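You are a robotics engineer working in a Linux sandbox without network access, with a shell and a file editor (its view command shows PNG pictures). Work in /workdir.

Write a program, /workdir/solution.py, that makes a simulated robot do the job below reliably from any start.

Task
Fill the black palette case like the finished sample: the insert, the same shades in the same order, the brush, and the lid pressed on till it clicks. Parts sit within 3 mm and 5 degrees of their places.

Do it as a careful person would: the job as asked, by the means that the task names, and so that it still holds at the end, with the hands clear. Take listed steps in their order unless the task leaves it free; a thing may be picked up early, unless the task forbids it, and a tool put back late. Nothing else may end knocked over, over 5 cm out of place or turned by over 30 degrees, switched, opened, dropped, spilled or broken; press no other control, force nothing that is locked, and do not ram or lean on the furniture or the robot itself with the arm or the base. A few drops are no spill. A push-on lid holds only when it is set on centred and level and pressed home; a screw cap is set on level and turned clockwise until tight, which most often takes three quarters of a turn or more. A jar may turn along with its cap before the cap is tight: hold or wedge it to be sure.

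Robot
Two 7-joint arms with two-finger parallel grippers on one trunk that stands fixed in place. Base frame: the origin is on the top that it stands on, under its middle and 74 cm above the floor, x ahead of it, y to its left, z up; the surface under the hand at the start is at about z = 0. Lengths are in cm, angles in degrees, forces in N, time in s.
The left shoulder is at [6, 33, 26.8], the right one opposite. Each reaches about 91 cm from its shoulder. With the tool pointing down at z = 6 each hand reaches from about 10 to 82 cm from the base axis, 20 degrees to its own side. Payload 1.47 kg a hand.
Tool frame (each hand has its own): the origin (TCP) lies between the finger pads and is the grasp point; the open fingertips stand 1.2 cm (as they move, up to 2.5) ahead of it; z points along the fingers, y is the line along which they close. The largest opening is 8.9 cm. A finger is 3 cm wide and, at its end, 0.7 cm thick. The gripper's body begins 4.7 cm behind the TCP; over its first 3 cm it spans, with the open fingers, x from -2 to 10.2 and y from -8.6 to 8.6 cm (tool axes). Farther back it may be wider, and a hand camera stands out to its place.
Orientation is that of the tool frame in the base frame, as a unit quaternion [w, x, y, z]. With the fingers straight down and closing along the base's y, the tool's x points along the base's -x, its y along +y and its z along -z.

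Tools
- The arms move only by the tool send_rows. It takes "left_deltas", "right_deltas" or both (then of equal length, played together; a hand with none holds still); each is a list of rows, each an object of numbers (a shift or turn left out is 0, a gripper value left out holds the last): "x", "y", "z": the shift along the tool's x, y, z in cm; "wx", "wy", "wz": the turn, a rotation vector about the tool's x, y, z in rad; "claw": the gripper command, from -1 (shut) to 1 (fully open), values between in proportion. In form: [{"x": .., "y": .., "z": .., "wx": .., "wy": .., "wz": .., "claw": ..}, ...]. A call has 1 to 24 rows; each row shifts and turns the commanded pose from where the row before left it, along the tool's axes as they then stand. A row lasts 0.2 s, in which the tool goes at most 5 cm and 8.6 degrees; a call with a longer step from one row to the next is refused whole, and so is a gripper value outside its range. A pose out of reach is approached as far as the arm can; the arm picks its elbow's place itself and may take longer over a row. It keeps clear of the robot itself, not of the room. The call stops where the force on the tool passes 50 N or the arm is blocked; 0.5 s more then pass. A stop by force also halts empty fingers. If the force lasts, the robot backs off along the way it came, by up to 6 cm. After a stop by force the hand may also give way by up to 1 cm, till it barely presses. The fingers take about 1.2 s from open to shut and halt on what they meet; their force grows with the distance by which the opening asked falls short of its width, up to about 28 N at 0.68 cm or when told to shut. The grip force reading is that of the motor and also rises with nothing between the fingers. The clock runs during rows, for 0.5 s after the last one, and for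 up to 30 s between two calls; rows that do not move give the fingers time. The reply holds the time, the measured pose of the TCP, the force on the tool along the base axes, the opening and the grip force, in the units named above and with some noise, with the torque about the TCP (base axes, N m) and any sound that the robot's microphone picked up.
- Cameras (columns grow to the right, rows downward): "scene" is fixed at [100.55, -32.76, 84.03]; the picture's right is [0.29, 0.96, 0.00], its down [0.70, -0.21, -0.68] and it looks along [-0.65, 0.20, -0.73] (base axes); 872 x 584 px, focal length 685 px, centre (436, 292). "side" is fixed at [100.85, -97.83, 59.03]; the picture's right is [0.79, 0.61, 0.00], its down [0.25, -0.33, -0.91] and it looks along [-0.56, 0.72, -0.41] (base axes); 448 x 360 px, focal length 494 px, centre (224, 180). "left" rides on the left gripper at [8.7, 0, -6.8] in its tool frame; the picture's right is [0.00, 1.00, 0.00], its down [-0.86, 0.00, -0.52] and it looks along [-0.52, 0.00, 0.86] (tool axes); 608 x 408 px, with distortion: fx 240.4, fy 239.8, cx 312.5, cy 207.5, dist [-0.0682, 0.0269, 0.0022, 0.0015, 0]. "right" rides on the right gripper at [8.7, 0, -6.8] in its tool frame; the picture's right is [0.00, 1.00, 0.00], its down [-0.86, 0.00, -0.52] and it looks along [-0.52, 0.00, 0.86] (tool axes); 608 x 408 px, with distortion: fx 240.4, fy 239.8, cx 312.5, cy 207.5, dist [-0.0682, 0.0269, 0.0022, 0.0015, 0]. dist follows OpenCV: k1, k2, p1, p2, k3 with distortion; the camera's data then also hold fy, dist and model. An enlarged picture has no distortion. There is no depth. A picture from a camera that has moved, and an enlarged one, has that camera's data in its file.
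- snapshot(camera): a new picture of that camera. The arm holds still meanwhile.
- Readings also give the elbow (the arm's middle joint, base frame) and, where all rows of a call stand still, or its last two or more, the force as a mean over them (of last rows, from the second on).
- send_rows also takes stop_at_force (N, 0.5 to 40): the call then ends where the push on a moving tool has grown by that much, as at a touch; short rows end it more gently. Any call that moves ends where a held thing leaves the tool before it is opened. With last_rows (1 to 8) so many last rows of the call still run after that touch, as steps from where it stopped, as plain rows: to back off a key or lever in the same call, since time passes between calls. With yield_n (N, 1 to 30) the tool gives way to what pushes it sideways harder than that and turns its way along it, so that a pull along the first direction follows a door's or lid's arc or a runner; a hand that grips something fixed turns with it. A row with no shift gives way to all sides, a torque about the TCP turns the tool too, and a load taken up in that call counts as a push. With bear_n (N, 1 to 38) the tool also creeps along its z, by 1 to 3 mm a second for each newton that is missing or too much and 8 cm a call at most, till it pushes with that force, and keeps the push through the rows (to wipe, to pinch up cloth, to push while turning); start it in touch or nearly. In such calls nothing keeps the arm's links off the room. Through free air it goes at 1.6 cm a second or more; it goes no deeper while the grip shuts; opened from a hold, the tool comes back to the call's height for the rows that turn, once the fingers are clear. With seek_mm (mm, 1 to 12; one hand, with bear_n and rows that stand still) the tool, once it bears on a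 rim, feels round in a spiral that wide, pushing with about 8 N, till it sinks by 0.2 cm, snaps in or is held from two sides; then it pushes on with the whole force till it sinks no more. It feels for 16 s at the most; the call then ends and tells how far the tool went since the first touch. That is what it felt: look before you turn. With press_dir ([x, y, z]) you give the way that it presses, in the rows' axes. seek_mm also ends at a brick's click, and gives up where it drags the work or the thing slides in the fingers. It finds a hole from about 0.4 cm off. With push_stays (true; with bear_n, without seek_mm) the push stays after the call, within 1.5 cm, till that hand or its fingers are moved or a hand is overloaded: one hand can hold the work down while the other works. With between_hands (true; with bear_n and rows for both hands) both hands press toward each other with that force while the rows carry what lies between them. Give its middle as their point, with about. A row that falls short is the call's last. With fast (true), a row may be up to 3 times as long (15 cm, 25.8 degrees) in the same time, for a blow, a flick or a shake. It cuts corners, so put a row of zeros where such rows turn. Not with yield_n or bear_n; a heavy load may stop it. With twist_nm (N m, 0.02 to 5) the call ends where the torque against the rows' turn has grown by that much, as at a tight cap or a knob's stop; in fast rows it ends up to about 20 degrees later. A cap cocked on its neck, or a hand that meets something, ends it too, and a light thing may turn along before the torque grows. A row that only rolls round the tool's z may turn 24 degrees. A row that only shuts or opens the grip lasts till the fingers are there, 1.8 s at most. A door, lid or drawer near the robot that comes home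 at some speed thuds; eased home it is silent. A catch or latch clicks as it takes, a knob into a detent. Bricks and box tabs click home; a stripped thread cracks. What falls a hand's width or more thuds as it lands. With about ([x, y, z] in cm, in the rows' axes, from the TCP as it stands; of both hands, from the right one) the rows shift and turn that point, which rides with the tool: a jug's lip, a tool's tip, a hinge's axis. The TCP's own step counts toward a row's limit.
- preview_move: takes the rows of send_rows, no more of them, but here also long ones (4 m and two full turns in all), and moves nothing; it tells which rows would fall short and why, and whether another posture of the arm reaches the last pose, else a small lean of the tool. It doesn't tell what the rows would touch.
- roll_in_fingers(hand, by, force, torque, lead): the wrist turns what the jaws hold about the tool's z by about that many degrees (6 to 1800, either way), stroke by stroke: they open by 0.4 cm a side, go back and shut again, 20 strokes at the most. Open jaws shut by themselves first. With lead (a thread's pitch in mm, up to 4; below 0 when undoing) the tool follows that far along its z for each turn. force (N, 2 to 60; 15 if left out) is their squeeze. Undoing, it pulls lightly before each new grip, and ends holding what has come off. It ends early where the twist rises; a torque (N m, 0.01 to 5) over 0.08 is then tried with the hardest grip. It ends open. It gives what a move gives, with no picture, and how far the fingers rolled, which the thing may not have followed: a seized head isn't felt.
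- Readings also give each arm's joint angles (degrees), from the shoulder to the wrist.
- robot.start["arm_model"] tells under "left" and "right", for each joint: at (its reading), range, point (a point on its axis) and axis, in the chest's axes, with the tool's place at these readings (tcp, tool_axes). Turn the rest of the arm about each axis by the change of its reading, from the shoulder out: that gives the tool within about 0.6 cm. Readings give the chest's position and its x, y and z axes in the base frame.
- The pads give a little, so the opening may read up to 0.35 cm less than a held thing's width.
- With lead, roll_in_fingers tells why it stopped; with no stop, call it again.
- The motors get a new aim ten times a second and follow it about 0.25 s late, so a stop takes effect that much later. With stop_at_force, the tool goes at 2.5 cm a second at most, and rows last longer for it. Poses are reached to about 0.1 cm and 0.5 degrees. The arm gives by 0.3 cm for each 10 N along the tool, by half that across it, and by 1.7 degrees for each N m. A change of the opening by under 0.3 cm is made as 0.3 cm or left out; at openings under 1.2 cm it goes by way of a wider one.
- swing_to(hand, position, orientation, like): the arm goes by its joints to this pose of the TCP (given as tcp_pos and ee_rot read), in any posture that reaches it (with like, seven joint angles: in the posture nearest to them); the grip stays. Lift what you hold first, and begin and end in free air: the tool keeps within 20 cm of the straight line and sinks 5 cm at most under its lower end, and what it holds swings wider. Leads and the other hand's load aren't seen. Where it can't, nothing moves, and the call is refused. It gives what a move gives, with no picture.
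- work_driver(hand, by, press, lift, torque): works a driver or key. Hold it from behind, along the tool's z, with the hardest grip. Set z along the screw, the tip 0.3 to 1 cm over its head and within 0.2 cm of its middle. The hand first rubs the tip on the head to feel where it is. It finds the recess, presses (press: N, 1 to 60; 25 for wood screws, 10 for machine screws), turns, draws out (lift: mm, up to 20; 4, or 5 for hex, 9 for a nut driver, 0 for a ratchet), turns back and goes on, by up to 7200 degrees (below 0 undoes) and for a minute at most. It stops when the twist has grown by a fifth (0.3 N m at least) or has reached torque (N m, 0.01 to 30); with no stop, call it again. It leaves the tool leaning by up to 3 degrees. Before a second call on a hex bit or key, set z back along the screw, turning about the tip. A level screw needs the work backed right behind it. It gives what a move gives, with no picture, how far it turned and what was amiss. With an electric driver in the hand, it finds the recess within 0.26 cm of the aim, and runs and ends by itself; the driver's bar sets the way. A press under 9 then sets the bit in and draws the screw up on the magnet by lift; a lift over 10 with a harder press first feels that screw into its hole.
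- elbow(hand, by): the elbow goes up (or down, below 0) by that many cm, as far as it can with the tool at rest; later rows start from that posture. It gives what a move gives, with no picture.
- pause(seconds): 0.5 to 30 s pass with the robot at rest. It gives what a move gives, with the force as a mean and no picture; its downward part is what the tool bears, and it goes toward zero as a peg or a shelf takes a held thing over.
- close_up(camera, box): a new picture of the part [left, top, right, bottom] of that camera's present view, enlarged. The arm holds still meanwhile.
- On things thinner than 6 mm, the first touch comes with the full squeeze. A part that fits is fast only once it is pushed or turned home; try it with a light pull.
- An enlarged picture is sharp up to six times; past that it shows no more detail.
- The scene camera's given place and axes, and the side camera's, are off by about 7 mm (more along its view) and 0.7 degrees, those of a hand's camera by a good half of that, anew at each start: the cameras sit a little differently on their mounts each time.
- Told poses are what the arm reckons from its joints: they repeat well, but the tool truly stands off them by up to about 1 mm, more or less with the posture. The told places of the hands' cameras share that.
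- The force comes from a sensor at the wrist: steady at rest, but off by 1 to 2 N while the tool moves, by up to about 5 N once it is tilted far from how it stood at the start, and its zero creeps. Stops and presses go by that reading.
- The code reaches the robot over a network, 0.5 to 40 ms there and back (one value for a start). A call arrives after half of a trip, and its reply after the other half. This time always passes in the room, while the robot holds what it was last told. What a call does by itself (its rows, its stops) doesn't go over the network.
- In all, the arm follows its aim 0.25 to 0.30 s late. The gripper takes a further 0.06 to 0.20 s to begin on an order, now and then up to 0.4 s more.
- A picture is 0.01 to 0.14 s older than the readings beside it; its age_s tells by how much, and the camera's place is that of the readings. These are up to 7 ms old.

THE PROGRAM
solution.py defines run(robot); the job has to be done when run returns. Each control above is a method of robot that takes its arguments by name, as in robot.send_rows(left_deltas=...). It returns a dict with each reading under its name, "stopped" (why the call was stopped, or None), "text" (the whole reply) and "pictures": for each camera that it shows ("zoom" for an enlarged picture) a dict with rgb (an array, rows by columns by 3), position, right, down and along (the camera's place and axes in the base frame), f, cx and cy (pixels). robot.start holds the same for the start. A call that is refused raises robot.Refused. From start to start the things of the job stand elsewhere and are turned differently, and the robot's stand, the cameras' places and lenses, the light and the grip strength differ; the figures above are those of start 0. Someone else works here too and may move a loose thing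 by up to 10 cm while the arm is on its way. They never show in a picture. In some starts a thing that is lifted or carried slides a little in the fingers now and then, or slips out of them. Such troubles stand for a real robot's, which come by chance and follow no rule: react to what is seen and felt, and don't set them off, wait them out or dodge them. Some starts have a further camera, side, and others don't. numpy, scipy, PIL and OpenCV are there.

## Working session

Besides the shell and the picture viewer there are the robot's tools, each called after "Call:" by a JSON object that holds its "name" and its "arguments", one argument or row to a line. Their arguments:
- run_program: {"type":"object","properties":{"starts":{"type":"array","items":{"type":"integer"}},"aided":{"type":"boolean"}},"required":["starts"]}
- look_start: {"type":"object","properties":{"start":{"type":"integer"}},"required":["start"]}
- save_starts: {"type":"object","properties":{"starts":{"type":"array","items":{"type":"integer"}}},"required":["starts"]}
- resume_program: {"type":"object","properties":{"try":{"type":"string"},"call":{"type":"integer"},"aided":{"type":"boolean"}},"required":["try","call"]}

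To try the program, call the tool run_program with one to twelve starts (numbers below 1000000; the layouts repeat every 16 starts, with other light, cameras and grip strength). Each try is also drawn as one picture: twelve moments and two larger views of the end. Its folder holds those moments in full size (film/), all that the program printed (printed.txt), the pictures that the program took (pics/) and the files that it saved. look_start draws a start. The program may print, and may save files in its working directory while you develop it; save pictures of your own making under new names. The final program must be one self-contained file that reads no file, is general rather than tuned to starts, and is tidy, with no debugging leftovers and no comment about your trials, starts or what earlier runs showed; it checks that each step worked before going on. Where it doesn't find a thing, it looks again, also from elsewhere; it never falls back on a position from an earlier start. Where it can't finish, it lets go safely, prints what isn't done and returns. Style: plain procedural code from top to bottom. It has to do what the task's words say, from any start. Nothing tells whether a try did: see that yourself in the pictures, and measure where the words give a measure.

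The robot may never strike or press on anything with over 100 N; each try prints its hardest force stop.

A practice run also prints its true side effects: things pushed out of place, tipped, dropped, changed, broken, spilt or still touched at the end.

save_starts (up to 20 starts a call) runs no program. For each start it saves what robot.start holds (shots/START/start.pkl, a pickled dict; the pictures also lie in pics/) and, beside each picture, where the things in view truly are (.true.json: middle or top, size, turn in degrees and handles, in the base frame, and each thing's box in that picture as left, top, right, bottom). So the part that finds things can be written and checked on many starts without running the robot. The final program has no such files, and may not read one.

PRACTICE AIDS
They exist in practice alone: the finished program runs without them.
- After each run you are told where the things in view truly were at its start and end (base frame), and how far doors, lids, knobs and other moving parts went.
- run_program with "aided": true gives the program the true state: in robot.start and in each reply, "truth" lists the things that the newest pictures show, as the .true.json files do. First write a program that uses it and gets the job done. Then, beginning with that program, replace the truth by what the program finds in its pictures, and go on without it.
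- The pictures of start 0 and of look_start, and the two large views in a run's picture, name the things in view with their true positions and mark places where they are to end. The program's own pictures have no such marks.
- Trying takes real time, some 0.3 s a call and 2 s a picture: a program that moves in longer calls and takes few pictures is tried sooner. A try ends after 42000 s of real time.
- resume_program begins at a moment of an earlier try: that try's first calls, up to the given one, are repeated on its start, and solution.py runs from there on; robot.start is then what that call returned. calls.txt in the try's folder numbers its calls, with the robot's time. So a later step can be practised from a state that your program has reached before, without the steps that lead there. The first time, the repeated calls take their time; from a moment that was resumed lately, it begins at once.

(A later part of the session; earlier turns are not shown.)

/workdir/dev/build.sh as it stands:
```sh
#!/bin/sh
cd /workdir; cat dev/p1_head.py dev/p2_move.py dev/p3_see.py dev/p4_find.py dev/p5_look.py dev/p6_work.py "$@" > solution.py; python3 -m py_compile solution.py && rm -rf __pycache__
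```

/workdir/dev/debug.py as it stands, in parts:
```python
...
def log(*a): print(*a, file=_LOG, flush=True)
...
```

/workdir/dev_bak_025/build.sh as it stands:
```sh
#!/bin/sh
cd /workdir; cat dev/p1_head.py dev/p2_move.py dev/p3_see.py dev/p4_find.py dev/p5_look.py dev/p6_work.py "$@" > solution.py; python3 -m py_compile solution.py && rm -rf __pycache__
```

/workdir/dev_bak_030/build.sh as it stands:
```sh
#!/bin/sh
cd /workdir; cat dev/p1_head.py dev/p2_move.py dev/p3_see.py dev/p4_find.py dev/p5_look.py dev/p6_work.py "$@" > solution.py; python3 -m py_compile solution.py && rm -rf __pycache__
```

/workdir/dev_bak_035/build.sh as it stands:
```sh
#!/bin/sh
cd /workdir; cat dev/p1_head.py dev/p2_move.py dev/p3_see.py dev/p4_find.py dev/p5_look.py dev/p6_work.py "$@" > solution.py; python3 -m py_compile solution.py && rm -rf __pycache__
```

Call:
{"name": "run_program", "arguments": {
  "starts": [1012,1013,1015,1010,51234,81,87,1011]
}}

```text
start 1012: the program ran to its end; ended at 714 s after 706 calls; force stops 0; side effects: none; picture: runs/038_start1012/film.png
truly, at the start (base frame, cm): palette insert middle [19.0, 5.9, 1.5], turned -66.0 degrees; pink eyeshadow middle [52.6, -37.2, 2.3], turned 135.0 degrees; cream eyeshadow middle [44.4, -29.1, 2.3], turned 135.0 degrees; purple eyeshadow middle [62.4, -27.3, 2.3], turned 135.0 degrees; orange eyeshadow middle [54.3, -19.2, 2.3], turned 135.0 degrees; brown eyeshadow middle [53.5, -28.3, 2.3], turned 135.0 degrees; eye brush middle [30.6, 6.6, 2.1], turned 135.0 degrees; palette lid middle [15.5, -11.2, 1.4], turned 89.0 degrees; blue eyeshadow middle [48.5, -33.2, 2.3], turned 135.0 degrees; green eyeshadow middle [49.4, -24.2, 2.3], turned 135.0 degrees; palette case middle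 [37.7, -16.0, 1.5], turned 135.0 degrees; palette kit board middle [38.4, -15.3, 1.1], turned 135.0 degrees; finished sample middle [30.1, -23.6, 3.9], turned 135.0 degrees
truly, at the end (base frame, cm): palette insert middle [37.8, -16.0, 1.8], turned 135.0 degrees; pink eyeshadow middle [41.7, -21.0, 2.2], turned 125.0 degrees; cream eyeshadow middle [39.4, -18.8, 2.2], turned 135.0 degrees; purple eyeshadow middle [37.2, -16.6, 2.2], turned 135.0 degrees; orange eyeshadow middle [35.0, -14.4, 2.2], turned 135.0 degrees; brown eyeshadow middle [32.9, -12.2, 2.2], turned -34.0 degrees; eye brush middle [38.8, -14.7, 2.3], turned 135.0 degrees; palette lid middle [37.7, -16.1, 2.5], turned -45.0 degrees; palette case middle [37.7, -16.1, 1.5], turned 135.0 degrees; finished sample middle [30.1, -23.6, 3.9], turned 135.0 degrees; palette kit board middle [38.4, -15.3, 1.1], turned 135.0 degrees; green eyeshadow middle [49.4, -24.2, 2.3], turned 135.0 degrees; blue eyeshadow middle [48.5, -33.2, 2.3], turned 135.0 degrees
Done: the case is filled like the sample and its lid has clicked shut.

start 1013: the program ran to its end; ended at 727 s after 707 calls; force stops 0; side effects: none; picture: runs/038_start1013/film.png
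truly, at the start (base frame, cm): palette insert middle [20.9, 4.3, 1.5], turned -75.0 degrees; pink eyeshadow middle [52.6, -37.2, 2.3], turned 135.0 degrees; cream eyeshadow middle [44.4, -29.1, 2.3], turned 135.0 degrees; purple eyeshadow middle [62.4, -27.3, 2.3], turned 135.0 degrees; orange eyeshadow middle [54.3, -19.2, 2.3], turned 135.0 degrees; brown eyeshadow middle [53.5, -28.3, 2.3], turned 135.0 degrees; eye brush middle [30.6, 6.6, 2.1], turned 135.0 degrees; palette lid middle [10.4, -8.6, 1.4], turned -127.0 degrees; blue eyeshadow middle [48.5, -33.2, 2.3], turned 135.0 degrees; green eyeshadow middle [49.4, -24.2, 2.3], turned 135.0 degrees; palette kit board middle [38.4, -15.3, 1.1], turned 135.0 degrees; palette case middle [37.7, -16.0, 1.5], turned 135.0 degrees; finished sample middle [30.1, -23.6, 3.9], turned 135.0 degrees
truly, at the end (base frame, cm): palette insert middle [37.8, -15.9, 1.9], turned 135.0 degrees; pink eyeshadow middle [41.5, -20.8, 2.2], turned 135.0 degrees; cream eyeshadow middle [39.4, -18.7, 2.2], turned 135.0 degrees; purple eyeshadow middle [37.2, -16.5, 2.2], turned 135.0 degrees; orange eyeshadow middle [35.0, -14.3, 2.2], turned 136.0 degrees; brown eyeshadow middle [32.8, -12.1, 2.2], turned -57.0 degrees; eye brush middle [38.9, -14.9, 2.3], turned 135.0 degrees; palette lid middle [37.7, -15.9, 2.5], turned 135.0 degrees; palette case middle [37.7, -15.9, 1.5], turned 135.0 degrees; finished sample middle [30.1, -23.6, 3.9], turned 135.0 degrees; palette kit board middle [38.4, -15.3, 1.1], turned 135.0 degrees; green eyeshadow middle [49.4, -24.2, 2.3], turned 135.0 degrees; blue eyeshadow middle [48.5, -33.2, 2.3], turned 135.0 degrees
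Done: the case is filled like the sample and its lid has clicked shut.

start 1015: the program ran to its end; ended at 738 s after 704 calls; force stops 0; side effects: none; picture: runs/038_start1015/film.png
truly, at the start (base frame, cm): palette insert middle [24.0, 5.5, 1.5], turned -41.0 degrees; pink eyeshadow middle [52.6, -37.2, 2.3], turned 135.0 degrees; cream eyeshadow middle [44.4, -29.1, 2.3], turned 135.0 degrees; purple eyeshadow middle [62.4, -27.3, 2.3], turned 135.0 degrees; orange eyeshadow middle [54.3, -19.2, 2.3], turned 135.0 degrees; brown eyeshadow middle [53.5, -28.3, 2.3], turned 135.0 degrees; eye brush middle [30.6, 6.6, 2.1], turned 135.0 degrees; palette lid middle [18.2, -5.8, 1.4], turned 135.0 degrees; blue eyeshadow middle [48.5, -33.2, 2.3], turned 135.0 degrees; green eyeshadow middle [49.4, -24.2, 2.3], turned 135.0 degrees; finished sample middle [30.1, -23.6, 3.9], turned 135.0 degrees; palette case middle [37.7, -16.0, 1.5], turned 135.0 degrees; palette kit board middle [38.4, -15.3, 1.1], turned 135.0 degrees
truly, at the end (base frame, cm): palette insert middle [37.9, -16.0, 1.8], turned 135.0 degrees; pink eyeshadow middle [41.7, -20.9, 2.2], turned 135.0 degrees; cream eyeshadow middle [39.5, -18.8, 2.2], turned 135.0 degrees; purple eyeshadow middle [37.3, -16.6, 2.2], turned 135.0 degrees; orange eyeshadow middle [35.1, -14.4, 2.2], turned 136.0 degrees; brown eyeshadow middle [32.9, -12.2, 2.2], turned -46.0 degrees; eye brush middle [38.9, -14.8, 2.3], turned 136.0 degrees; palette lid middle [37.8, -16.0, 2.5], turned -45.0 degrees; palette case middle [37.8, -16.0, 1.5], turned 135.0 degrees; finished sample middle [30.1, -23.6, 3.9], turned 135.0 degrees; palette kit board middle [38.4, -15.3, 1.1], turned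 135.0 degrees; green eyeshadow middle [49.4, -24.2, 2.3], turned 135.0 degrees; blue eyeshadow middle [48.5, -33.2, 2.3], turned 135.0 degrees
Done: the case is filled like the sample and its lid has clicked shut.

start 1010: the program ran to its end; ended at 833 s after 820 calls; force stops 0; side effects: none; picture: runs/038_start1010/film.png
truly, at the start (base frame, cm): palette insert middle [25.0, 0.9, 1.5], turned 135.0 degrees; pink eyeshadow middle [52.6, -37.2, 2.3], turned 135.0 degrees; cream eyeshadow middle [44.4, -29.1, 2.3], turned 135.0 degrees; purple eyeshadow middle [62.4, -27.3, 2.3], turned 135.0 degrees; orange eyeshadow middle [54.3, -19.2, 2.3], turned 135.0 degrees; brown eyeshadow middle [53.5, -28.3, 2.3], turned 135.0 degrees; eye brush middle [30.6, 6.6, 2.1], turned 135.0 degrees; palette lid middle [15.7, -6.5, 1.4], turned -42.0 degrees; finished sample middle [30.1, -23.6, 3.9], turned 135.0 degrees; palette kit board middle [38.4, -15.3, 1.1], turned 135.0 degrees; palette case middle [37.7, -16.0, 1.5], turned 135.0 degrees; blue eyeshadow middle [48.5, -33.2, 2.3], turned 135.0 degrees; green eyeshadow middle [49.4, -24.2, 2.3], turned 135.0 degrees
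truly, at the end (base frame, cm): palette insert middle [37.8, -16.0, 1.9], turned 135.0 degrees; pink eyeshadow middle [41.6, -21.0, 2.2], turned 134.0 degrees; cream eyeshadow middle [39.4, -18.7, 2.2], turned 135.0 degrees; purple eyeshadow middle [37.2, -16.6, 2.2], turned 135.0 degrees; orange eyeshadow middle [35.0, -14.4, 2.2], turned 136.0 degrees; brown eyeshadow middle [32.9, -12.2, 2.2], turned -45.0 degrees; eye brush middle [39.0, -14.9, 2.3], turned 135.0 degrees; palette lid middle [37.8, -16.0, 2.5], turned 135.0 degrees; palette case middle [37.8, -16.0, 1.5], turned 135.0 degrees; finished sample middle [30.2, -23.6, 3.9], turned 135.0 degrees; palette kit board middle [38.4, -15.3, 1.1], turned 135.0 degrees; green eyeshadow middle [49.4, -24.2, 2.3], turned 135.0 degrees; blue eyeshadow middle [48.5, -33.2, 2.3], turned 135.0 degrees
Done: the case is filled like the sample and its lid has clicked shut.

start 51234: the program ran to its end; ended at 729 s after 711 calls; force stops 0; side effects: none; picture: runs/038_start51234/film.png
truly, at the start (base frame, cm): palette insert middle [25.0, 0.9, 1.5], turned 135.0 degrees; pink eyeshadow middle [52.6, -37.2, 2.3], turned 135.0 degrees; cream eyeshadow middle [44.4, -29.1, 2.3], turned 135.0 degrees; purple eyeshadow middle [62.4, -27.3, 2.3], turned 135.0 degrees; orange eyeshadow middle [54.3, -19.2, 2.3], turned 135.0 degrees; brown eyeshadow middle [53.5, -28.3, 2.3], turned 135.0 degrees; eye brush middle [30.6, 6.6, 2.1], turned 135.0 degrees; palette lid middle [15.7, -6.5, 1.4], turned -42.0 degrees; blue eyeshadow middle [48.5, -33.2, 2.3], turned 135.0 degrees; finished sample middle [30.1, -23.6, 3.9], turned 135.0 degrees; green eyeshadow middle [49.4, -24.2, 2.3],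 turned 135.0 degrees; palette case middle [37.7, -16.0, 1.5], turned 135.0 degrees; palette kit board middle [38.4, -15.3, 1.1], turned 135.0 degrees
truly, at the end (base frame, cm): palette insert middle [37.7, -15.9, 1.9], turned 135.0 degrees; pink eyeshadow middle [41.5, -20.8, 2.2], turned 135.0 degrees; cream eyeshadow middle [39.3, -18.6, 2.2], turned 135.0 degrees; purple eyeshadow middle [37.2, -16.4, 2.2], turned 134.0 degrees; orange eyeshadow middle [35.0, -14.2, 2.2], turned 136.0 degrees; brown eyeshadow middle [32.8, -12.0, 2.2], turned -45.0 degrees; eye brush middle [38.8, -14.6, 2.3], turned 135.0 degrees; palette lid middle [37.7, -15.9, 2.5], turned 135.0 degrees; palette case middle [37.7, -15.9, 1.5], turned 135.0 degrees; finished sample middle [30.2, -23.6, 3.9], turned 135.0 degrees; palette kit board middle [38.4, -15.3, 1.1], turned 135.0 degrees; green eyeshadow middle [49.4, -24.1, 2.3], turned 135.0 degrees; blue eyeshadow middle [48.5, -33.2, 2.3], turned 135.0 degrees
Done: the case is filled like the sample and its lid has clicked shut.

start 81: the program ran to its end; ended at 728 s after 708 calls; force stops 0; side effects: none; picture: runs/038_start81/film.png
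truly, at the start (base frame, cm): palette insert middle [28.5, -2.6, 1.5], turned 135.0 degrees; pink eyeshadow middle [56.1, -40.8, 2.3], turned 135.0 degrees; cream eyeshadow middle [48.0, -32.6, 2.3], turned 135.0 degrees; purple eyeshadow middle [66.0, -30.9, 2.3], turned 135.0 degrees; orange eyeshadow middle [57.9, -22.7, 2.3], turned 135.0 degrees; brown eyeshadow middle [57.0, -31.8, 2.3], turned 135.0 degrees; eye brush middle [34.2, 3.1, 2.1], turned 135.0 degrees; palette lid middle [23.8, -17.5, 1.4], turned 46.0 degrees; blue eyeshadow middle [52.1, -36.7, 2.3], turned 135.0 degrees; green eyeshadow middle [52.9, -27.7, 2.3], turned 135.0 degrees; finished sample middle [33.7, -27.1, 3.9], turned 135.0 degrees; palette case middle [41.2, -19.6, 1.5], turned 135.0 degrees; palette kit board middle [41.9, -18.9, 1.1], turned 135.0 degrees
truly, at the end (base frame, cm): palette insert middle [41.3, -19.5, 1.8], turned 135.0 degrees; pink eyeshadow middle [45.2, -24.4, 2.2], turned 126.0 degrees; cream eyeshadow middle [43.0, -22.3, 2.2], turned 135.0 degrees; purple eyeshadow middle [40.8, -20.0, 2.2], turned 135.0 degrees; orange eyeshadow middle [38.6, -17.8, 2.2], turned 135.0 degrees; brown eyeshadow middle [36.4, -15.7, 2.2], turned 136.0 degrees; eye brush middle [42.4, -18.4, 2.3], turned 135.0 degrees; palette lid middle [41.2, -19.5, 2.5], turned -45.0 degrees; palette case middle [41.2, -19.5, 1.5], turned 135.0 degrees; finished sample middle [33.7, -27.1, 3.9], turned 135.0 degrees; palette kit board middle [42.0, -18.9, 1.1], turned 135.0 degrees; green eyeshadow middle [52.9, -27.7, 2.3], turned 135.0 degrees; blue eyeshadow middle [52.1, -36.7, 2.3], turned 135.0 degrees
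Done: the case is filled like the sample and its lid has clicked shut.

start 87: the program ran to its end; ended at 714 s after 701 calls; force stops 0; side effects: none; picture: runs/038_start87/film.png
truly, at the start (base frame, cm): palette insert middle [24.0, 5.5, 1.5], turned -41.0 degrees; pink eyeshadow middle [52.6, -37.2, 2.3], turned 135.0 degrees; cream eyeshadow middle [44.4, -29.1, 2.3], turned 135.0 degrees; purple eyeshadow middle [62.4, -27.3, 2.3], turned 135.0 degrees; orange eyeshadow middle [54.3, -19.2, 2.3], turned 135.0 degrees; brown eyeshadow middle [53.5, -28.3, 2.3], turned 135.0 degrees; eye brush middle [30.6, 6.6, 2.1], turned 135.0 degrees; palette lid middle [18.2, -5.8, 1.4], turned 135.0 degrees; blue eyeshadow middle [48.5, -33.2, 2.3], turned 135.0 degrees; green eyeshadow middle [49.4, -24.2, 2.3], turned 135.0 degrees; palette case middle [37.7, -16.0, 1.5], turned 135.0 degrees; palette kit board middle [38.4, -15.3, 1.1], turned 135.0 degrees; finished sample middle [30.1, -23.6, 3.9], turned 135.0 degrees
truly, at the end (base frame, cm): palette insert middle [37.7, -16.0, 1.8], turned 135.0 degrees; pink eyeshadow middle [41.5, -20.9, 2.2], turned 126.0 degrees; cream eyeshadow middle [39.3, -18.7, 2.2], turned 135.0 degrees; purple eyeshadow middle [37.1, -16.6, 2.2], turned 135.0 degrees; orange eyeshadow middle [34.9, -14.4, 2.2], turned 135.0 degrees; brown eyeshadow middle [32.8, -12.2, 2.2], turned -45.0 degrees; eye brush middle [38.9, -14.8, 2.3], turned 135.0 degrees; palette lid middle [37.7, -16.0, 2.5], turned -45.0 degrees; palette case middle [37.7, -16.0, 1.5], turned 135.0 degrees; finished sample middle [30.1, -23.6, 3.9], turned 135.0 degrees; palette kit board middle [38.4, -15.3, 1.1], turned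 135.0 degrees; green eyeshadow middle [49.4, -24.2, 2.3], turned 135.0 degrees; blue eyeshadow middle [48.5, -33.2, 2.3], turned 135.0 degrees
Done: the case is filled like the sample and its lid has clicked shut.

start 1011: the program ran to its end; ended at 718 s after 707 calls; force stops 0; side effects: none; picture: runs/038_start1011/film.png
truly, at the start (base frame, cm): palette insert middle [25.0, 0.9, 1.5], turned 135.0 degrees; pink eyeshadow middle [52.6, -37.2, 2.3], turned 135.0 degrees; cream eyeshadow middle [44.4, -29.1, 2.3], turned 135.0 degrees; purple eyeshadow middle [62.4, -27.3, 2.3], turned 135.0 degrees; orange eyeshadow middle [54.3, -19.2, 2.3], turned 135.0 degrees; brown eyeshadow middle [53.5, -28.3, 2.3], turned 135.0 degrees; eye brush middle [30.6, 6.6, 2.1], turned 135.0 degrees; palette lid middle [15.6, -9.6, 1.4], turned 65.0 degrees; blue eyeshadow middle [48.5, -33.2, 2.3], turned 135.0 degrees; finished sample middle [30.1, -23.6, 3.9], turned 135.0 degrees; green eyeshadow middle [49.4, -24.2, 2.3], turned 135.0 degrees; palette case middle [37.7, -16.0, 1.5], turned 135.0 degrees; palette kit board middle [38.4, -15.3, 1.1], turned 135.0 degrees
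truly, at the end (base frame, cm): palette insert middle [37.8, -16.0, 1.8], turned 135.0 degrees; pink eyeshadow middle [41.6, -21.0, 2.2], turned 129.0 degrees; cream eyeshadow middle [39.4, -18.7, 2.2], turned 136.0 degrees; purple eyeshadow middle [37.2, -16.5, 2.2], turned 144.0 degrees; orange eyeshadow middle [35.0, -14.4, 2.2], turned 136.0 degrees; brown eyeshadow middle [32.8, -12.2, 2.2], turned -45.0 degrees; eye brush middle [38.9, -14.8, 2.3], turned 135.0 degrees; palette lid middle [37.7, -16.0, 2.5], turned -45.0 degrees; palette case middle [37.7, -16.0, 1.5], turned 135.0 degrees; finished sample middle [30.1, -23.6, 3.9], turned 135.0 degrees; palette kit board middle [38.4, -15.3, 1.1], turned 135.0 degrees; green eyeshadow middle [49.4, -24.2, 2.3], turned 135.0 degrees; blue eyeshadow middle [48.5, -33.2, 2.3], turned 135.0 degrees
Done: the case is filled like the sample and its lid has clicked shut.
```

```bash
cd /workdir && python3 dev/audit.py '038_*' | cut -c1-700; grep -n -A14 "check_base shade 5 False" runs/037_start1000/log.txt | cut -c1-220 | head -5; grep -n -B8 "check_base shade 5 False" runs/037_start1000/log.txt | cut -c1-220
```

```text
038_start1010 | pans max xy 0.07 z 0.05 t 0.3 | relF 0.1 0.4 0.0 -0.2 -0.3 0.1 -0.5 -0.1 |  | SLIP in set_in brush; set_in brush False  t548; locate brush: 11 fits; pick_up brush  False  t603; pick_up brush  False  t637; locate lid: 5 fits
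038_start1011 | pans max xy 0.08 z 0.08 t 0.4 | relF 7.5 0.7 0.4 0.4 0.3 1.0 0.3 0.0 |  | 
038_start1012 | pans max xy 0.12 z 0.05 t 0.4 | relF 0.8 0.4 0.2 0.8 0.8 0.5 0.6 1.1 |  | 
038_start1013 | pans max xy 0.18 z 0.08 t 0.2 | relF 0.4 0.7 0.8 0.1 0.1 0.5 0.7 0.7 |  | 
038_start1015 | pans max xy 0.14 z 0.08 t 0.4 | relF -1.3 -0.2 -0.3 -0.3 -0.1 0.8 0.4 0.8 |  | 
038_start51234 | pans max xy 0.09 z 0.11 t 0.2 | relF 0.6 0.7 0.7 0.5 0.6 0.4 0.1 1.0 |  | 
038_start81 | pans max xy 0.13 z 0.04 t 0.4 | relF -0.8 0.0 -0.2 -0.4 0.3 -0.1 -0.3 -0.5 | lid 0.76 | 
038_start87 | pans max xy 0.06 z 0.07 t 0.2 | relF 0.7 0.4 0.3 0.1 0.0 0.0 0.2 0.5 |  | locate lid: 5 fits
508:< check_base shade 5 False (37.60 -15.89 2.40 y135.1 t0.4) t551
509-< set_in shade 5 False  t551
510-> put_back 
511-  t557 send (53.33 -27.99 6.05 y-45.0 t0.0)  err [ 0.04 -0.07  0.08] [-0.11  0.04 -0.21] F [-0.3, -0.4, 0.2] w 2.59 
512-  t558 send (53.38 -27.98 5.80 y-44.8 t0.1) {'stop_at_force': 3} err [ 0.05 -0.06  0.14] [-0.13  0.18 -0.34] F [0.0, -0.2, 0.0] w 2.59 
500-> set_in shade 5
501-  t549 send (32.67 -12.10 6.09 y135.1 t0.0)  err [-0.04 -0.08  0.14] [ 0.04  0.11 -0.08] F [0.1, -0.4, 0.2] w 2.59 
502-> measure_load shade 5
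503-    fit#71 pan [77] from (32.71 -12.02 4.20 y135.0 t0.5) -> (32.62 -11.89 4.20 y135.0 t0.4) q1.00
504-    shade [57. 37. 30.] [135.  85.  65.] 0.17 True
505-< measure_load shade 5 True (0.19 0.03 2.02 y-0.2 t0.4) t550
506-> check_base shade 5
507-    fit#72 insert [78] from (37.60 -15.89 2.40 y135.1 t0.4) -> (37.43 -15.70 2.46 y135.1 t0.5) q1.00
508:< check_base shade 5 False (37.60 -15.89 2.40 y135.1 t0.4) t551
```

```bash
cd /workdir && awk '/> set_in brush/{p=1} p' runs/038_start1010/log.txt | head -120 | grep -v "cand " | cut -c1-190 | head -110; python3 - <<'E'
import re,glob,numpy as np
R=[]
for f in sorted(glob.glob('/workdir/runs/03[2-8]_*/log.txt')):
    L=open(f).read().splitlines()
    for i,l in enumerate(L[:-1]):
        if l.startswith('> check_base'):
            m=re.search(r'from \((\S+) (\S+) (\S+) .*-> \((\S+) (\S+) (\S+) .*q(\S+)',L[i+1])
            if m:
                a=list(map(float,m.groups())); R.append((np.hypot(a[0]-a[3],a[1]-a[4]),a[5]-a[2],a[6],f.split('/')[-2],l[13:]))
R.sort(reverse=True); print(len(R),np.percentile([r[0] for r in R],[50,90,99]))
for r in R[:14]: print('%.2f %.2f q%.2f %s %s'%r)
E
```

```text
> set_in brush
  t547 send (30.54 6.70 6.13 y135.2 t0.5)  err [ 0.06 -0.03  0.16] [-0.1  -0.48 -0.14] F [-0.6, -0.2, -0.8] w 0.68 
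  t548 send (38.79 -14.81 6.12 y135.0 t0.5)  err [-10.95  -4.95   0.08] [-0.15 -0.54  0.23] F [-1.0, 0.4, -0.4] w 0.0 stopped in row 5 (right hand): the held thing left the tool; the command
< set_in brush False  t548
> put_back 
  t550 send (34.50 -3.58 9.20 y135.2 t0.2)  err [-0.02  0.02  0.02] [ 0.04  0.11 -0.15] F [-0.8, -0.1, -0.8] w 0.0 
< put_back  False  t550
> locate insert
  open 8.88 -> 8.84 0.0 F [-0.5, 0.0, -0.9] (34.48 -3.57 9.22 y135.1 t0.1)
  t554 send (34.50 -3.58 10.50 y135.2 t0.2)  err [-0.04 -0.01 -0.03] [ 0.04  0.11 -0.15] F [-0.5, -0.1, -0.7] w 8.84 
  t559 send (38.75 -14.41 10.50 y-45.0 t0.0)  err [-0.06 -0.   -0.02] [-0.11  0.04 -0.28] F [-0.7, 0.2, -0.9] w 8.84 
  t560 send (38.75 -14.41 9.64 y-45.0 t0.0)  err [ 0.05 -0.   -0.08] [ 0.   -0.   -0.02] F [-0.7, 0.3, -0.8] w 8.84 
    fit#75 insert [77] from (37.69 -15.94 2.48 y135.0 t0.3) -> (37.67 -15.95 2.42 y135.0 t0.3) q1.00
  t562 send (35.62 -17.53 9.59 y-45.0 t0.0)  err [-0.01  0.   -0.03] [-0.26 -0.02 -0.13] F [-0.5, 0.0, -0.8] w 8.84 
    fit#76 insert [77, 78] from (37.67 -15.95 2.42 y135.0 t0.3) -> (37.67 -15.94 2.45 y135.0 t0.4) q1.00
< locate insert  (37.67 -15.94 2.45 y135.0 t0.4) off seat (-0.01 -0.03 0.04 y-0.1 t0.4) t563
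> locate brush
  open 8.88 -> 8.84 0.1 F [-0.7, -0.1, -0.8] (35.62 -17.54 9.51 y-45.1 t0.1)
  t565 send (35.62 -17.53 10.50 y-45.0 t0.0)  err [ 0.02  0.   -0.03] [-0.11  0.04 -0.13] F [-0.7, 0.2, -0.8] w 8.84 
  t571 send (33.44 -5.12 10.50 y135.2 t0.0)  err [ 0.   -0.04 -0.01] [ 0.02 -0.26  0.21] F [-0.7, 0.0, -0.8] w 8.84 
  t571 send (33.44 -5.12 8.46 y135.2 t0.0)  err [-0.07  0.   -0.04] [-0.09 -0.21  0.11] F [-0.7, 0.1, -0.9] w 8.84 
    fit#77 brush [79] from (34.49 -3.58 1.29 y135.2 t0.0) -> (34.49 -3.58 1.29 y135.2 t0.0) q0.00
    fit#78 brush [79] from (35.28 -0.57 2.09 y-51.0 t0.0) -> (35.50 -0.39 1.56 y-45.2 t0.5) q0.23
    fit#79 brush [79] from (35.89 -0.78 1.29 y-51.0 t0.0) -> (36.00 -0.70 1.23 y-45.0 t0.0) q0.16
    fit#80 brush [79] from (35.50 -0.39 1.56 y-45.2 t0.5) -> (35.59 -0.35 1.34 y-45.2 t0.4) q0.18
  t579 send (35.55 -2.05 8.46 y-44.8 t0.0)  err [ 0.03  0.05 -0.  ] [-0.06  0.15 -0.4 ] F [-0.4, 0.2, -0.4] w 8.84 
    fit#81 brush [80] from (34.49 -3.58 1.29 y135.2 t0.0) -> (34.49 -3.58 1.29 y135.2 t0.0) q0.00
    fit#82 brush [80] from (36.31 -1.02 2.09 y-48.0 t0.0) -> (36.26 -1.02 1.57 y-44.8 t0.4) q0.16
    fit#83 brush [80] from (37.36 -11.07 2.09 y129.0 t0.0) -> (37.47 -10.72 2.48 y136.7 t0.4) q0.44
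    fit#84 brush [80] from (35.70 -0.21 1.29 y-48.0 t0.0) -> (35.57 -0.30 1.11 y-44.9 t0.1) q0.18
    fit#85 brush [80] from (37.47 -10.72 2.48 y136.7 t0.4) -> (37.66 -10.68 2.91 y136.1 t0.6) q0.44
  t582 send (29.73 0.65 21.88 y-44.9 t14.0)  err [ 0.   -0.02  0.01] [-0.04 -0.02 -0.34] F [-0.5, 0.4, -0.3] w 8.84 
  t592 send (31.21 1.41 8.46 y135.0 t0.0)  err [-0.03  0.01 -0.09] [ 0.26  0.02 -0.03] F [-0.6, -0.1, -0.9] w 8.84 
    fit#86 brush [82] from (32.27 2.94 1.29 y135.0 t0.0) -> (32.48 2.81 1.19 y135.1 t0.1) q1.00
  t594 send (34.53 4.39 8.36 y135.0 t0.0)  err [ 0.04  0.01 -0.1 ] [ 0.    0.   -0.13] F [-0.4, 0.0, -1.0] w 8.84 
    fit#87 brush [82, 83] from (32.48 2.81 1.19 y135.1 t0.1) -> (32.46 2.82 1.23 y135.0 t0.3) q1.00
< locate brush  (32.46 2.82 1.23 y135.0 t0.3) t595
> pick_up brush 
  open 2.05 -> 2.0 0.1 F [-0.5, 0.2, -1.0] (34.54 4.36 8.25 y134.9 t0.0)
  t599 send (32.46 2.82 5.93 y135.0 t0.0)  err [-0.04 -0.08 -0.01] [ 0.11 -0.04 -0.21] F [-0.5, -0.7, -1.0] w 2.0 
  t600 send (32.46 2.82 4.43 y135.0 t0.0) {'stop_at_force': 4} err [-0.1  -0.06 -0.11] [ 0.    0.   -0.06] F [-0.5, -0.2, -0.9] w 2.0 
  t601 send (32.48 2.75 4.18 y135.1 t0.0) {'stop_at_force': 3} err [-0.02 -0.08  0.14] [-0.   -0.   -0.25] F [-1.0, -0.6, -0.4] w 2.0 stopped in row 3 (right hand): the force on the tool cha
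  t603 send (32.52 2.82 7.32 y134.8 t0.0)  err [-0.05 -0.02  0.  ] [-0.  0.  0.] F [-0.4, -0.2, -0.9] w 2.0 
< pick_up brush  False (-0.00 0.00 2.21 y0.0 t0.5) t603
> put_back 
< put_back  False  t603
> locate insert
  open 8.88 -> 8.88 0.1 F [-0.6, -0.4, -0.7] (32.50 2.87 7.31 y135.0 t0.0)
  t607 send (32.52 2.82 10.50 y134.8 t0.0)  err [-0.01 -0.03  0.05] [ 0.11 -0.04  0.15] F [-0.7, -0.1, -1.2] w 8.88 
  t612 send (38.73 -14.41 10.50 y-45.0 t0.0)  err [-0.06  0.04 -0.02] [-0.06  0.15 -0.16] F [-0.6, -0.4, -1.0] w 8.88 
  t613 send (38.73 -14.41 9.62 y-45.0 t0.0)  err [-0.02  0.06 -0.04] [ 0.04  0.11 -0.01] F [-0.4, -0.2, -0.9] w 8.88 
    fit#88 insert [84] from (37.67 -15.94 2.45 y135.0 t0.4) -> (37.67 -15.94 2.43 y134.9 t0.4) q1.00
  t615 send (35.62 -17.52 9.60 y-45.0 t0.0)  err [ 0.    0.07 -0.11] [-0.11  0.04 -0.01] F [-0.4, -0.6, -1.1] w 8.88 
    fit#89 insert [84, 85] from (37.67 -15.94 2.43 y134.9 t0.4) -> (37.67 -15.94 2.43 y135.0 t0.3) q1.00
< locate insert  (37.67 -15.94 2.43 y135.0 t0.3) off seat (-0.01 -0.03 0.02 y-0.1 t0.3) t616
> locate brush
  open 8.88 -> 8.88 0.0 F [-0.5, -0.6, -0.9] (35.67 -17.47 9.48 y-44.9 t0.1)
  t619 send (35.62 -17.52 10.50 y-45.0 t0.0)  err [ 0.03  0.01 -0.07] [0.04 0.11 0.09] F [-0.5, -0.3, -1.1] w 8.88 
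  t624 send (31.40 1.29 10.50 y135.0 t0.0)  err [-0.    0.01 -0.04] [ 0.11 -0.04  0.2 ] F [-0.4, -0.5, -0.9] w 8.88 
  t625 send (31.40 1.29 8.40 y135.0 t0.0)  err [-0.01  0.05 -0.  ] [ 0.06 -0.15 -0.06] F [-0.3, -0.4, -0.5] w 8.88 
    fit#90 brush [86] from (32.46 2.82 1.23 y135.0 t0.3) -> (32.49 2.78 1.17 y135.0 t0.0) q1.00
  t627 send (34.54 4.36 8.34 y135.0 t0.0)  err [ 0.02  0.03 -0.1 ] [-0.04 -0.11 -0.06] F [-0.7, -0.7, -0.8] w 8.88 
    fit#91 brush [86, 87] from (32.49 2.78 1.17 y135.0 t0.0) -> (32.50 2.77 1.15 y135.0 t0.1) q1.00
< locate brush  (32.50 2.77 1.15 y135.0 t0.1) t628
> pick_up brush 
  open 2.05 -> 2.0 0.0 F [-0.6, -0.6, -0.8] (34.57 4.29 8.28 y135.0 t0.2)
  t632 send (31.37 3.90 6.09 y135.0 t0.0)  err [0.02 0.   0.02] [ 0.21 -0.09 -0.04] F [-0.7, -0.5, -1.0] w 2.0 
  t632 send (31.37 3.90 5.85 y135.0 t0.0)  err [-0.01  0.03  0.01] [ 0.06 -0.15 -0.04] F [-0.7, -0.3, -0.9] w 2.0 
  t634 send (31.37 3.90 4.35 y135.0 t0.0) {'stop_at_force': 4} err [-0.01  0.02 -0.02] [ 0.06 -0.15 -0.04] F [-0.7, -0.5, 0.1] w 2.0 
  t635 send (31.38 3.91 4.10 y135.0 t0.1) {'stop_at_force': 3} err [-0.01  0.01  0.23] [ 0.1  -0.24 -0.07] F [-0.9, -0.3, -0.2] w 2.0 stopped in row 3 (right hand): the force on the tool cha
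  t637 send (31.37 3.91 7.33 y135.0 t0.2)  err [0.02 0.05 0.03] [ 0. -0. -0.] F [-0.6, -0.4, -1.0] w 2.0 
< pick_up brush  False (-0.00 0.00 2.21 y0.0 t0.5) t637
> put_back 
< put_back  False  t637
> locate insert
  open 8.88 -> 8.88 0.1 F [-0.5, -0.3, -0.8] (31.36 3.86 7.37 y135.0 t0.2)
  t641 send (31.37 3.91 10.50 y135.0 t0.2)  err [ 0.01  0.03 -0.02] [ 0. -0. -0.] F [-0.9, -0.5, -1.0] w 8.88 
  t646 send (38.74 -14.41 10.50 y-45.0 t0.0)  err [-0.04  0.04 -0.02] [-0.11  0.04  0.11] F [-0.5, -0.3, -0.8] w 8.88 
  t647 send (38.74 -14.41 9.60 y-45.0 t0.0)  err [-0.02 -0.01 -0.02] [-0.04 -0.11  0.36] F [-0.8, -0.6, -1.1] w 8.88 
    fit#92 insert [88] from (37.67 -15.94 2.43 y135.0 t0.3) -> (37.66 -15.95 2.41 y135.0 t0.3) q1.00
  t649 send (35.61 -17.53 9.58 y-45.0 t0.0)  err [-0.01  0.    0.04] [-0.19 -0.17  0.36] F [-0.6, -0.6, -1.2] w 8.88 
    fit#93 insert [88, 89] from (37.66 -15.95 2.41 y135.0 t0.3) -> (37.66 -15.95 2.43 y135.0 t0.3) q1.00
< locate insert  (37.66 -15.95 2.43 y135.0 t0.3) off seat (-0.01 -0.01 0.01 y-0.1 t0.3) t650
> locate brush
  open 8.88 -> 8.88 0.1 F [-0.6, -0.3, -1.1] (35.64 -17.50 9.61 y-44.7 t0.1)
  t653 send (35.61 -17.53 10.50 y-45.0 t0.0)  err [-0.03 -0.04 -0.03] [-0.04 -0.11  0.36] F [-0.5, -0.4, -0.9] w 8.88 
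  t658 send (31.44 1.24 10.50 y135.0 t0.0)  err [-0.01  0.02 -0.03] [-0.12  0.3   0.32] F [-0.5, -0.5, -0.7] w 8.88 
  t658 send (31.44 1.24 8.32 y135.0 t0.0)  err [ 0.07  0.   -0.04] [-0.12  0.3   0.06] F [-0.7, -0.6, -0.7] w 8.88 
    fit#94 brush [90] from (32.50 2.77 1.15 y135.0 t0.1) -> (32.51 2.78 1.11 y135.0 t0.3) q1.00
  t660 send (34.56 4.36 8.28 y135.0 t0.0)  err [ 0.02  0.1  -0.05] [-0.23  0.34  0.06] F [-0.8, -0.7, -1.0] w 8.88 
    fit#95 brush [90, 91] from (32.51 2.78 1.11 y135.0 t0.3) -> (32.46 2.80 1.23 y135.0 t0.2) q1.00
< locate brush  (32.46 2.80 1.23 y135.0 t0.2) t662
> pick_up brush 
  open 2.05 -> 2.0 0.0 F [-0.8, -0.6, -1.1] (34.56 4.31 8.21 y135.1 t0.3)
  t665 send (33.59 1.67 5.92 y135.0 t0.0)  err [ 0.01  0.03 -0.  ] [-0.02  0.26  0.21] F [-0.6, -0.3, -0.8] w 2.0 
  t666 send (33.59 1.67 4.42 y135.0 t0.0) {'stop_at_force': 4} err [ 0.03  0.03 -0.08] [-0.12  0.3   0.06] F [-0.8, -0.5, -0.8] w 2.0 
  t668 send (33.59 1.70 4.17 y135.0 t0.2) {'stop_at_force': 3} err [-0.   -0.04 -0.04] [-0.2   0.48  0.1 ] F [-0.6, -0.5, -0.9] w 2.0 
  t669 send (33.58 1.67 3.92 y134.9 t0.4) {'stop_at_force': 3} err [ 0.02  0.   -0.04] [-0.07 -0.05  0.14] F [-0.9, -0.5, -0.9] w 2.0 
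  t670 send (33.58 1.68 3.67 y134.9 t0.2) {'stop_at_force': 3} err [-0.01  0.01 -0.02] [-0.02 -0.29  0.17] F [-0.7, -0.5, -1.1] w 2.0 
  t671 send (33.60 1.68 3.44 y134.9 t0.1) {'stop_at_force': 3} err [ 0.02  0.02 -0.03] [-0.18  0.17  0.21] F [-0.6, -0.6, -0.7] w 2.0 
  open -0.15 -> 0.68 27.7 F [-0.7, -0.6, -0.7] (33.59 1.65 3.40 y135.1 t0.3)
  t675 send (33.60 1.68 4.94 y134.9 t0.1)  err [ 0.02  0.07 -0.02] [-0.18  0.17  0.21] F [-0.7, -0.3, -1.1] w 0.68 
< pick_up brush  True (1.60 0.00 2.18 y-0.0 t0.2) t675
> set_in brush
  t676 send (33.60 1.68 6.11 y134.9 t0.1)  err [ 0.01  0.02 -0.04] [-0.18  0.17  0.21] F [-0.9, -0.2, -1.1] w 0.68 
  t678 send (39.91 -15.96 6.11 y135.0 t0.2)  err [ 0.07  0.03 -0.02] [-0.06 -0.06  0.24] F [-0.8, -0.2, -0.7] w 0.68 
> measure_load brush
    fit#96 brush [92] from (38.80 -14.91 3.90 y135.2 t0.1) -> (38.76 -14.88 3.91 y134.5 t0.6) q1.00
< measure_load brush True (1.63 -0.02 2.15 y0.5 t0.9) t679
> check_base brush
296 [0.03162278 0.06403124 0.15740862]
0.25 0.06 q1.00 037_start1000 shade 5
0.22 0.05 q0.99 033_start81 lid
0.18 -0.03 q1.00 038_start1013 shade 5
0.16 -0.14 q0.96 032_start73 shade 5
0.15 -0.05 q1.00 032_start69 shade 5
0.14 0.04 q1.00 038_start81 shade 2
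0.14 -0.05 q0.83 037_start1001 shade 5
0.14 -0.07 q1.00 033_start75 shade 5
0.13 0.01 q1.00 038_start1012 brush
0.12 -0.01 q1.00 032_start66 brush
0.12 -0.05 q1.00 033_start86 shade 5
0.12 0.02 q1.00 032_start73 brush
0.11 0.00 q1.00 033_start86 brush
0.11 -0.05 q1.00 032_start67 shade 5
```

```bash
cd /workdir && dev/build.sh && wc -l solution.py && md5sum solution.py && awk 'length>120' solution.py | wc -l && grep -n -E "_CH|_LOG|pickle|open\(|truth|D\.pkl" solution.py; diff tmp/solution_035.py solution.py; python3 - <<'E'
import ast,collections
src=open('/workdir/solution.py').read(); t=ast.parse(src)
used=collections.Counter(n.id for n in ast.walk(t) if isinstance(n,ast.Name) and isinstance(n.ctx,ast.Load))
names=[n.name for n in t.body if isinstance(n,(ast.FunctionDef,ast.ClassDef))]
names+=[x.id for n in t.body if isinstance(n,ast.Assign) for x in ast.walk(n.targets[0]) if isinstance(x,ast.Name)]
names+=[(a.asname or a.name) for n in t.body if isinstance(n,(ast.Import,ast.ImportFrom)) for a in n.names]
print('unused:',[n for n in names if not used[n]])
E
```

```text
1301 solution.py
13eed85b27ea30530e256ff4e38c2158  solution.py
0
226a227,235
> def rise(job, by=3.0):
>     """Go straight up, and go on when it was only a load slipping out that stopped the arm."""
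>     goal = frame(z=by) @ job.aim
>     if move(job, goal, 0.6):
>         return
>     if not ("left the tool" in str(job.reply["stopped"]) and move(job, goal, 0.6)):
>         raise GiveUp("the hand cannot rise")
> 
> 
863,867d871
< def rise(job, by=3.0):
<     if not move(job, frame(z=by) @ job.aim, 0.6):
<         raise GiveUp("the hand cannot rise")
< 
< 
1061c1065
<             return True
---
>             return holds(job, part)
1156a1161,1162
>         if not holds(job, part):
>             return False
unused: ['run']
```

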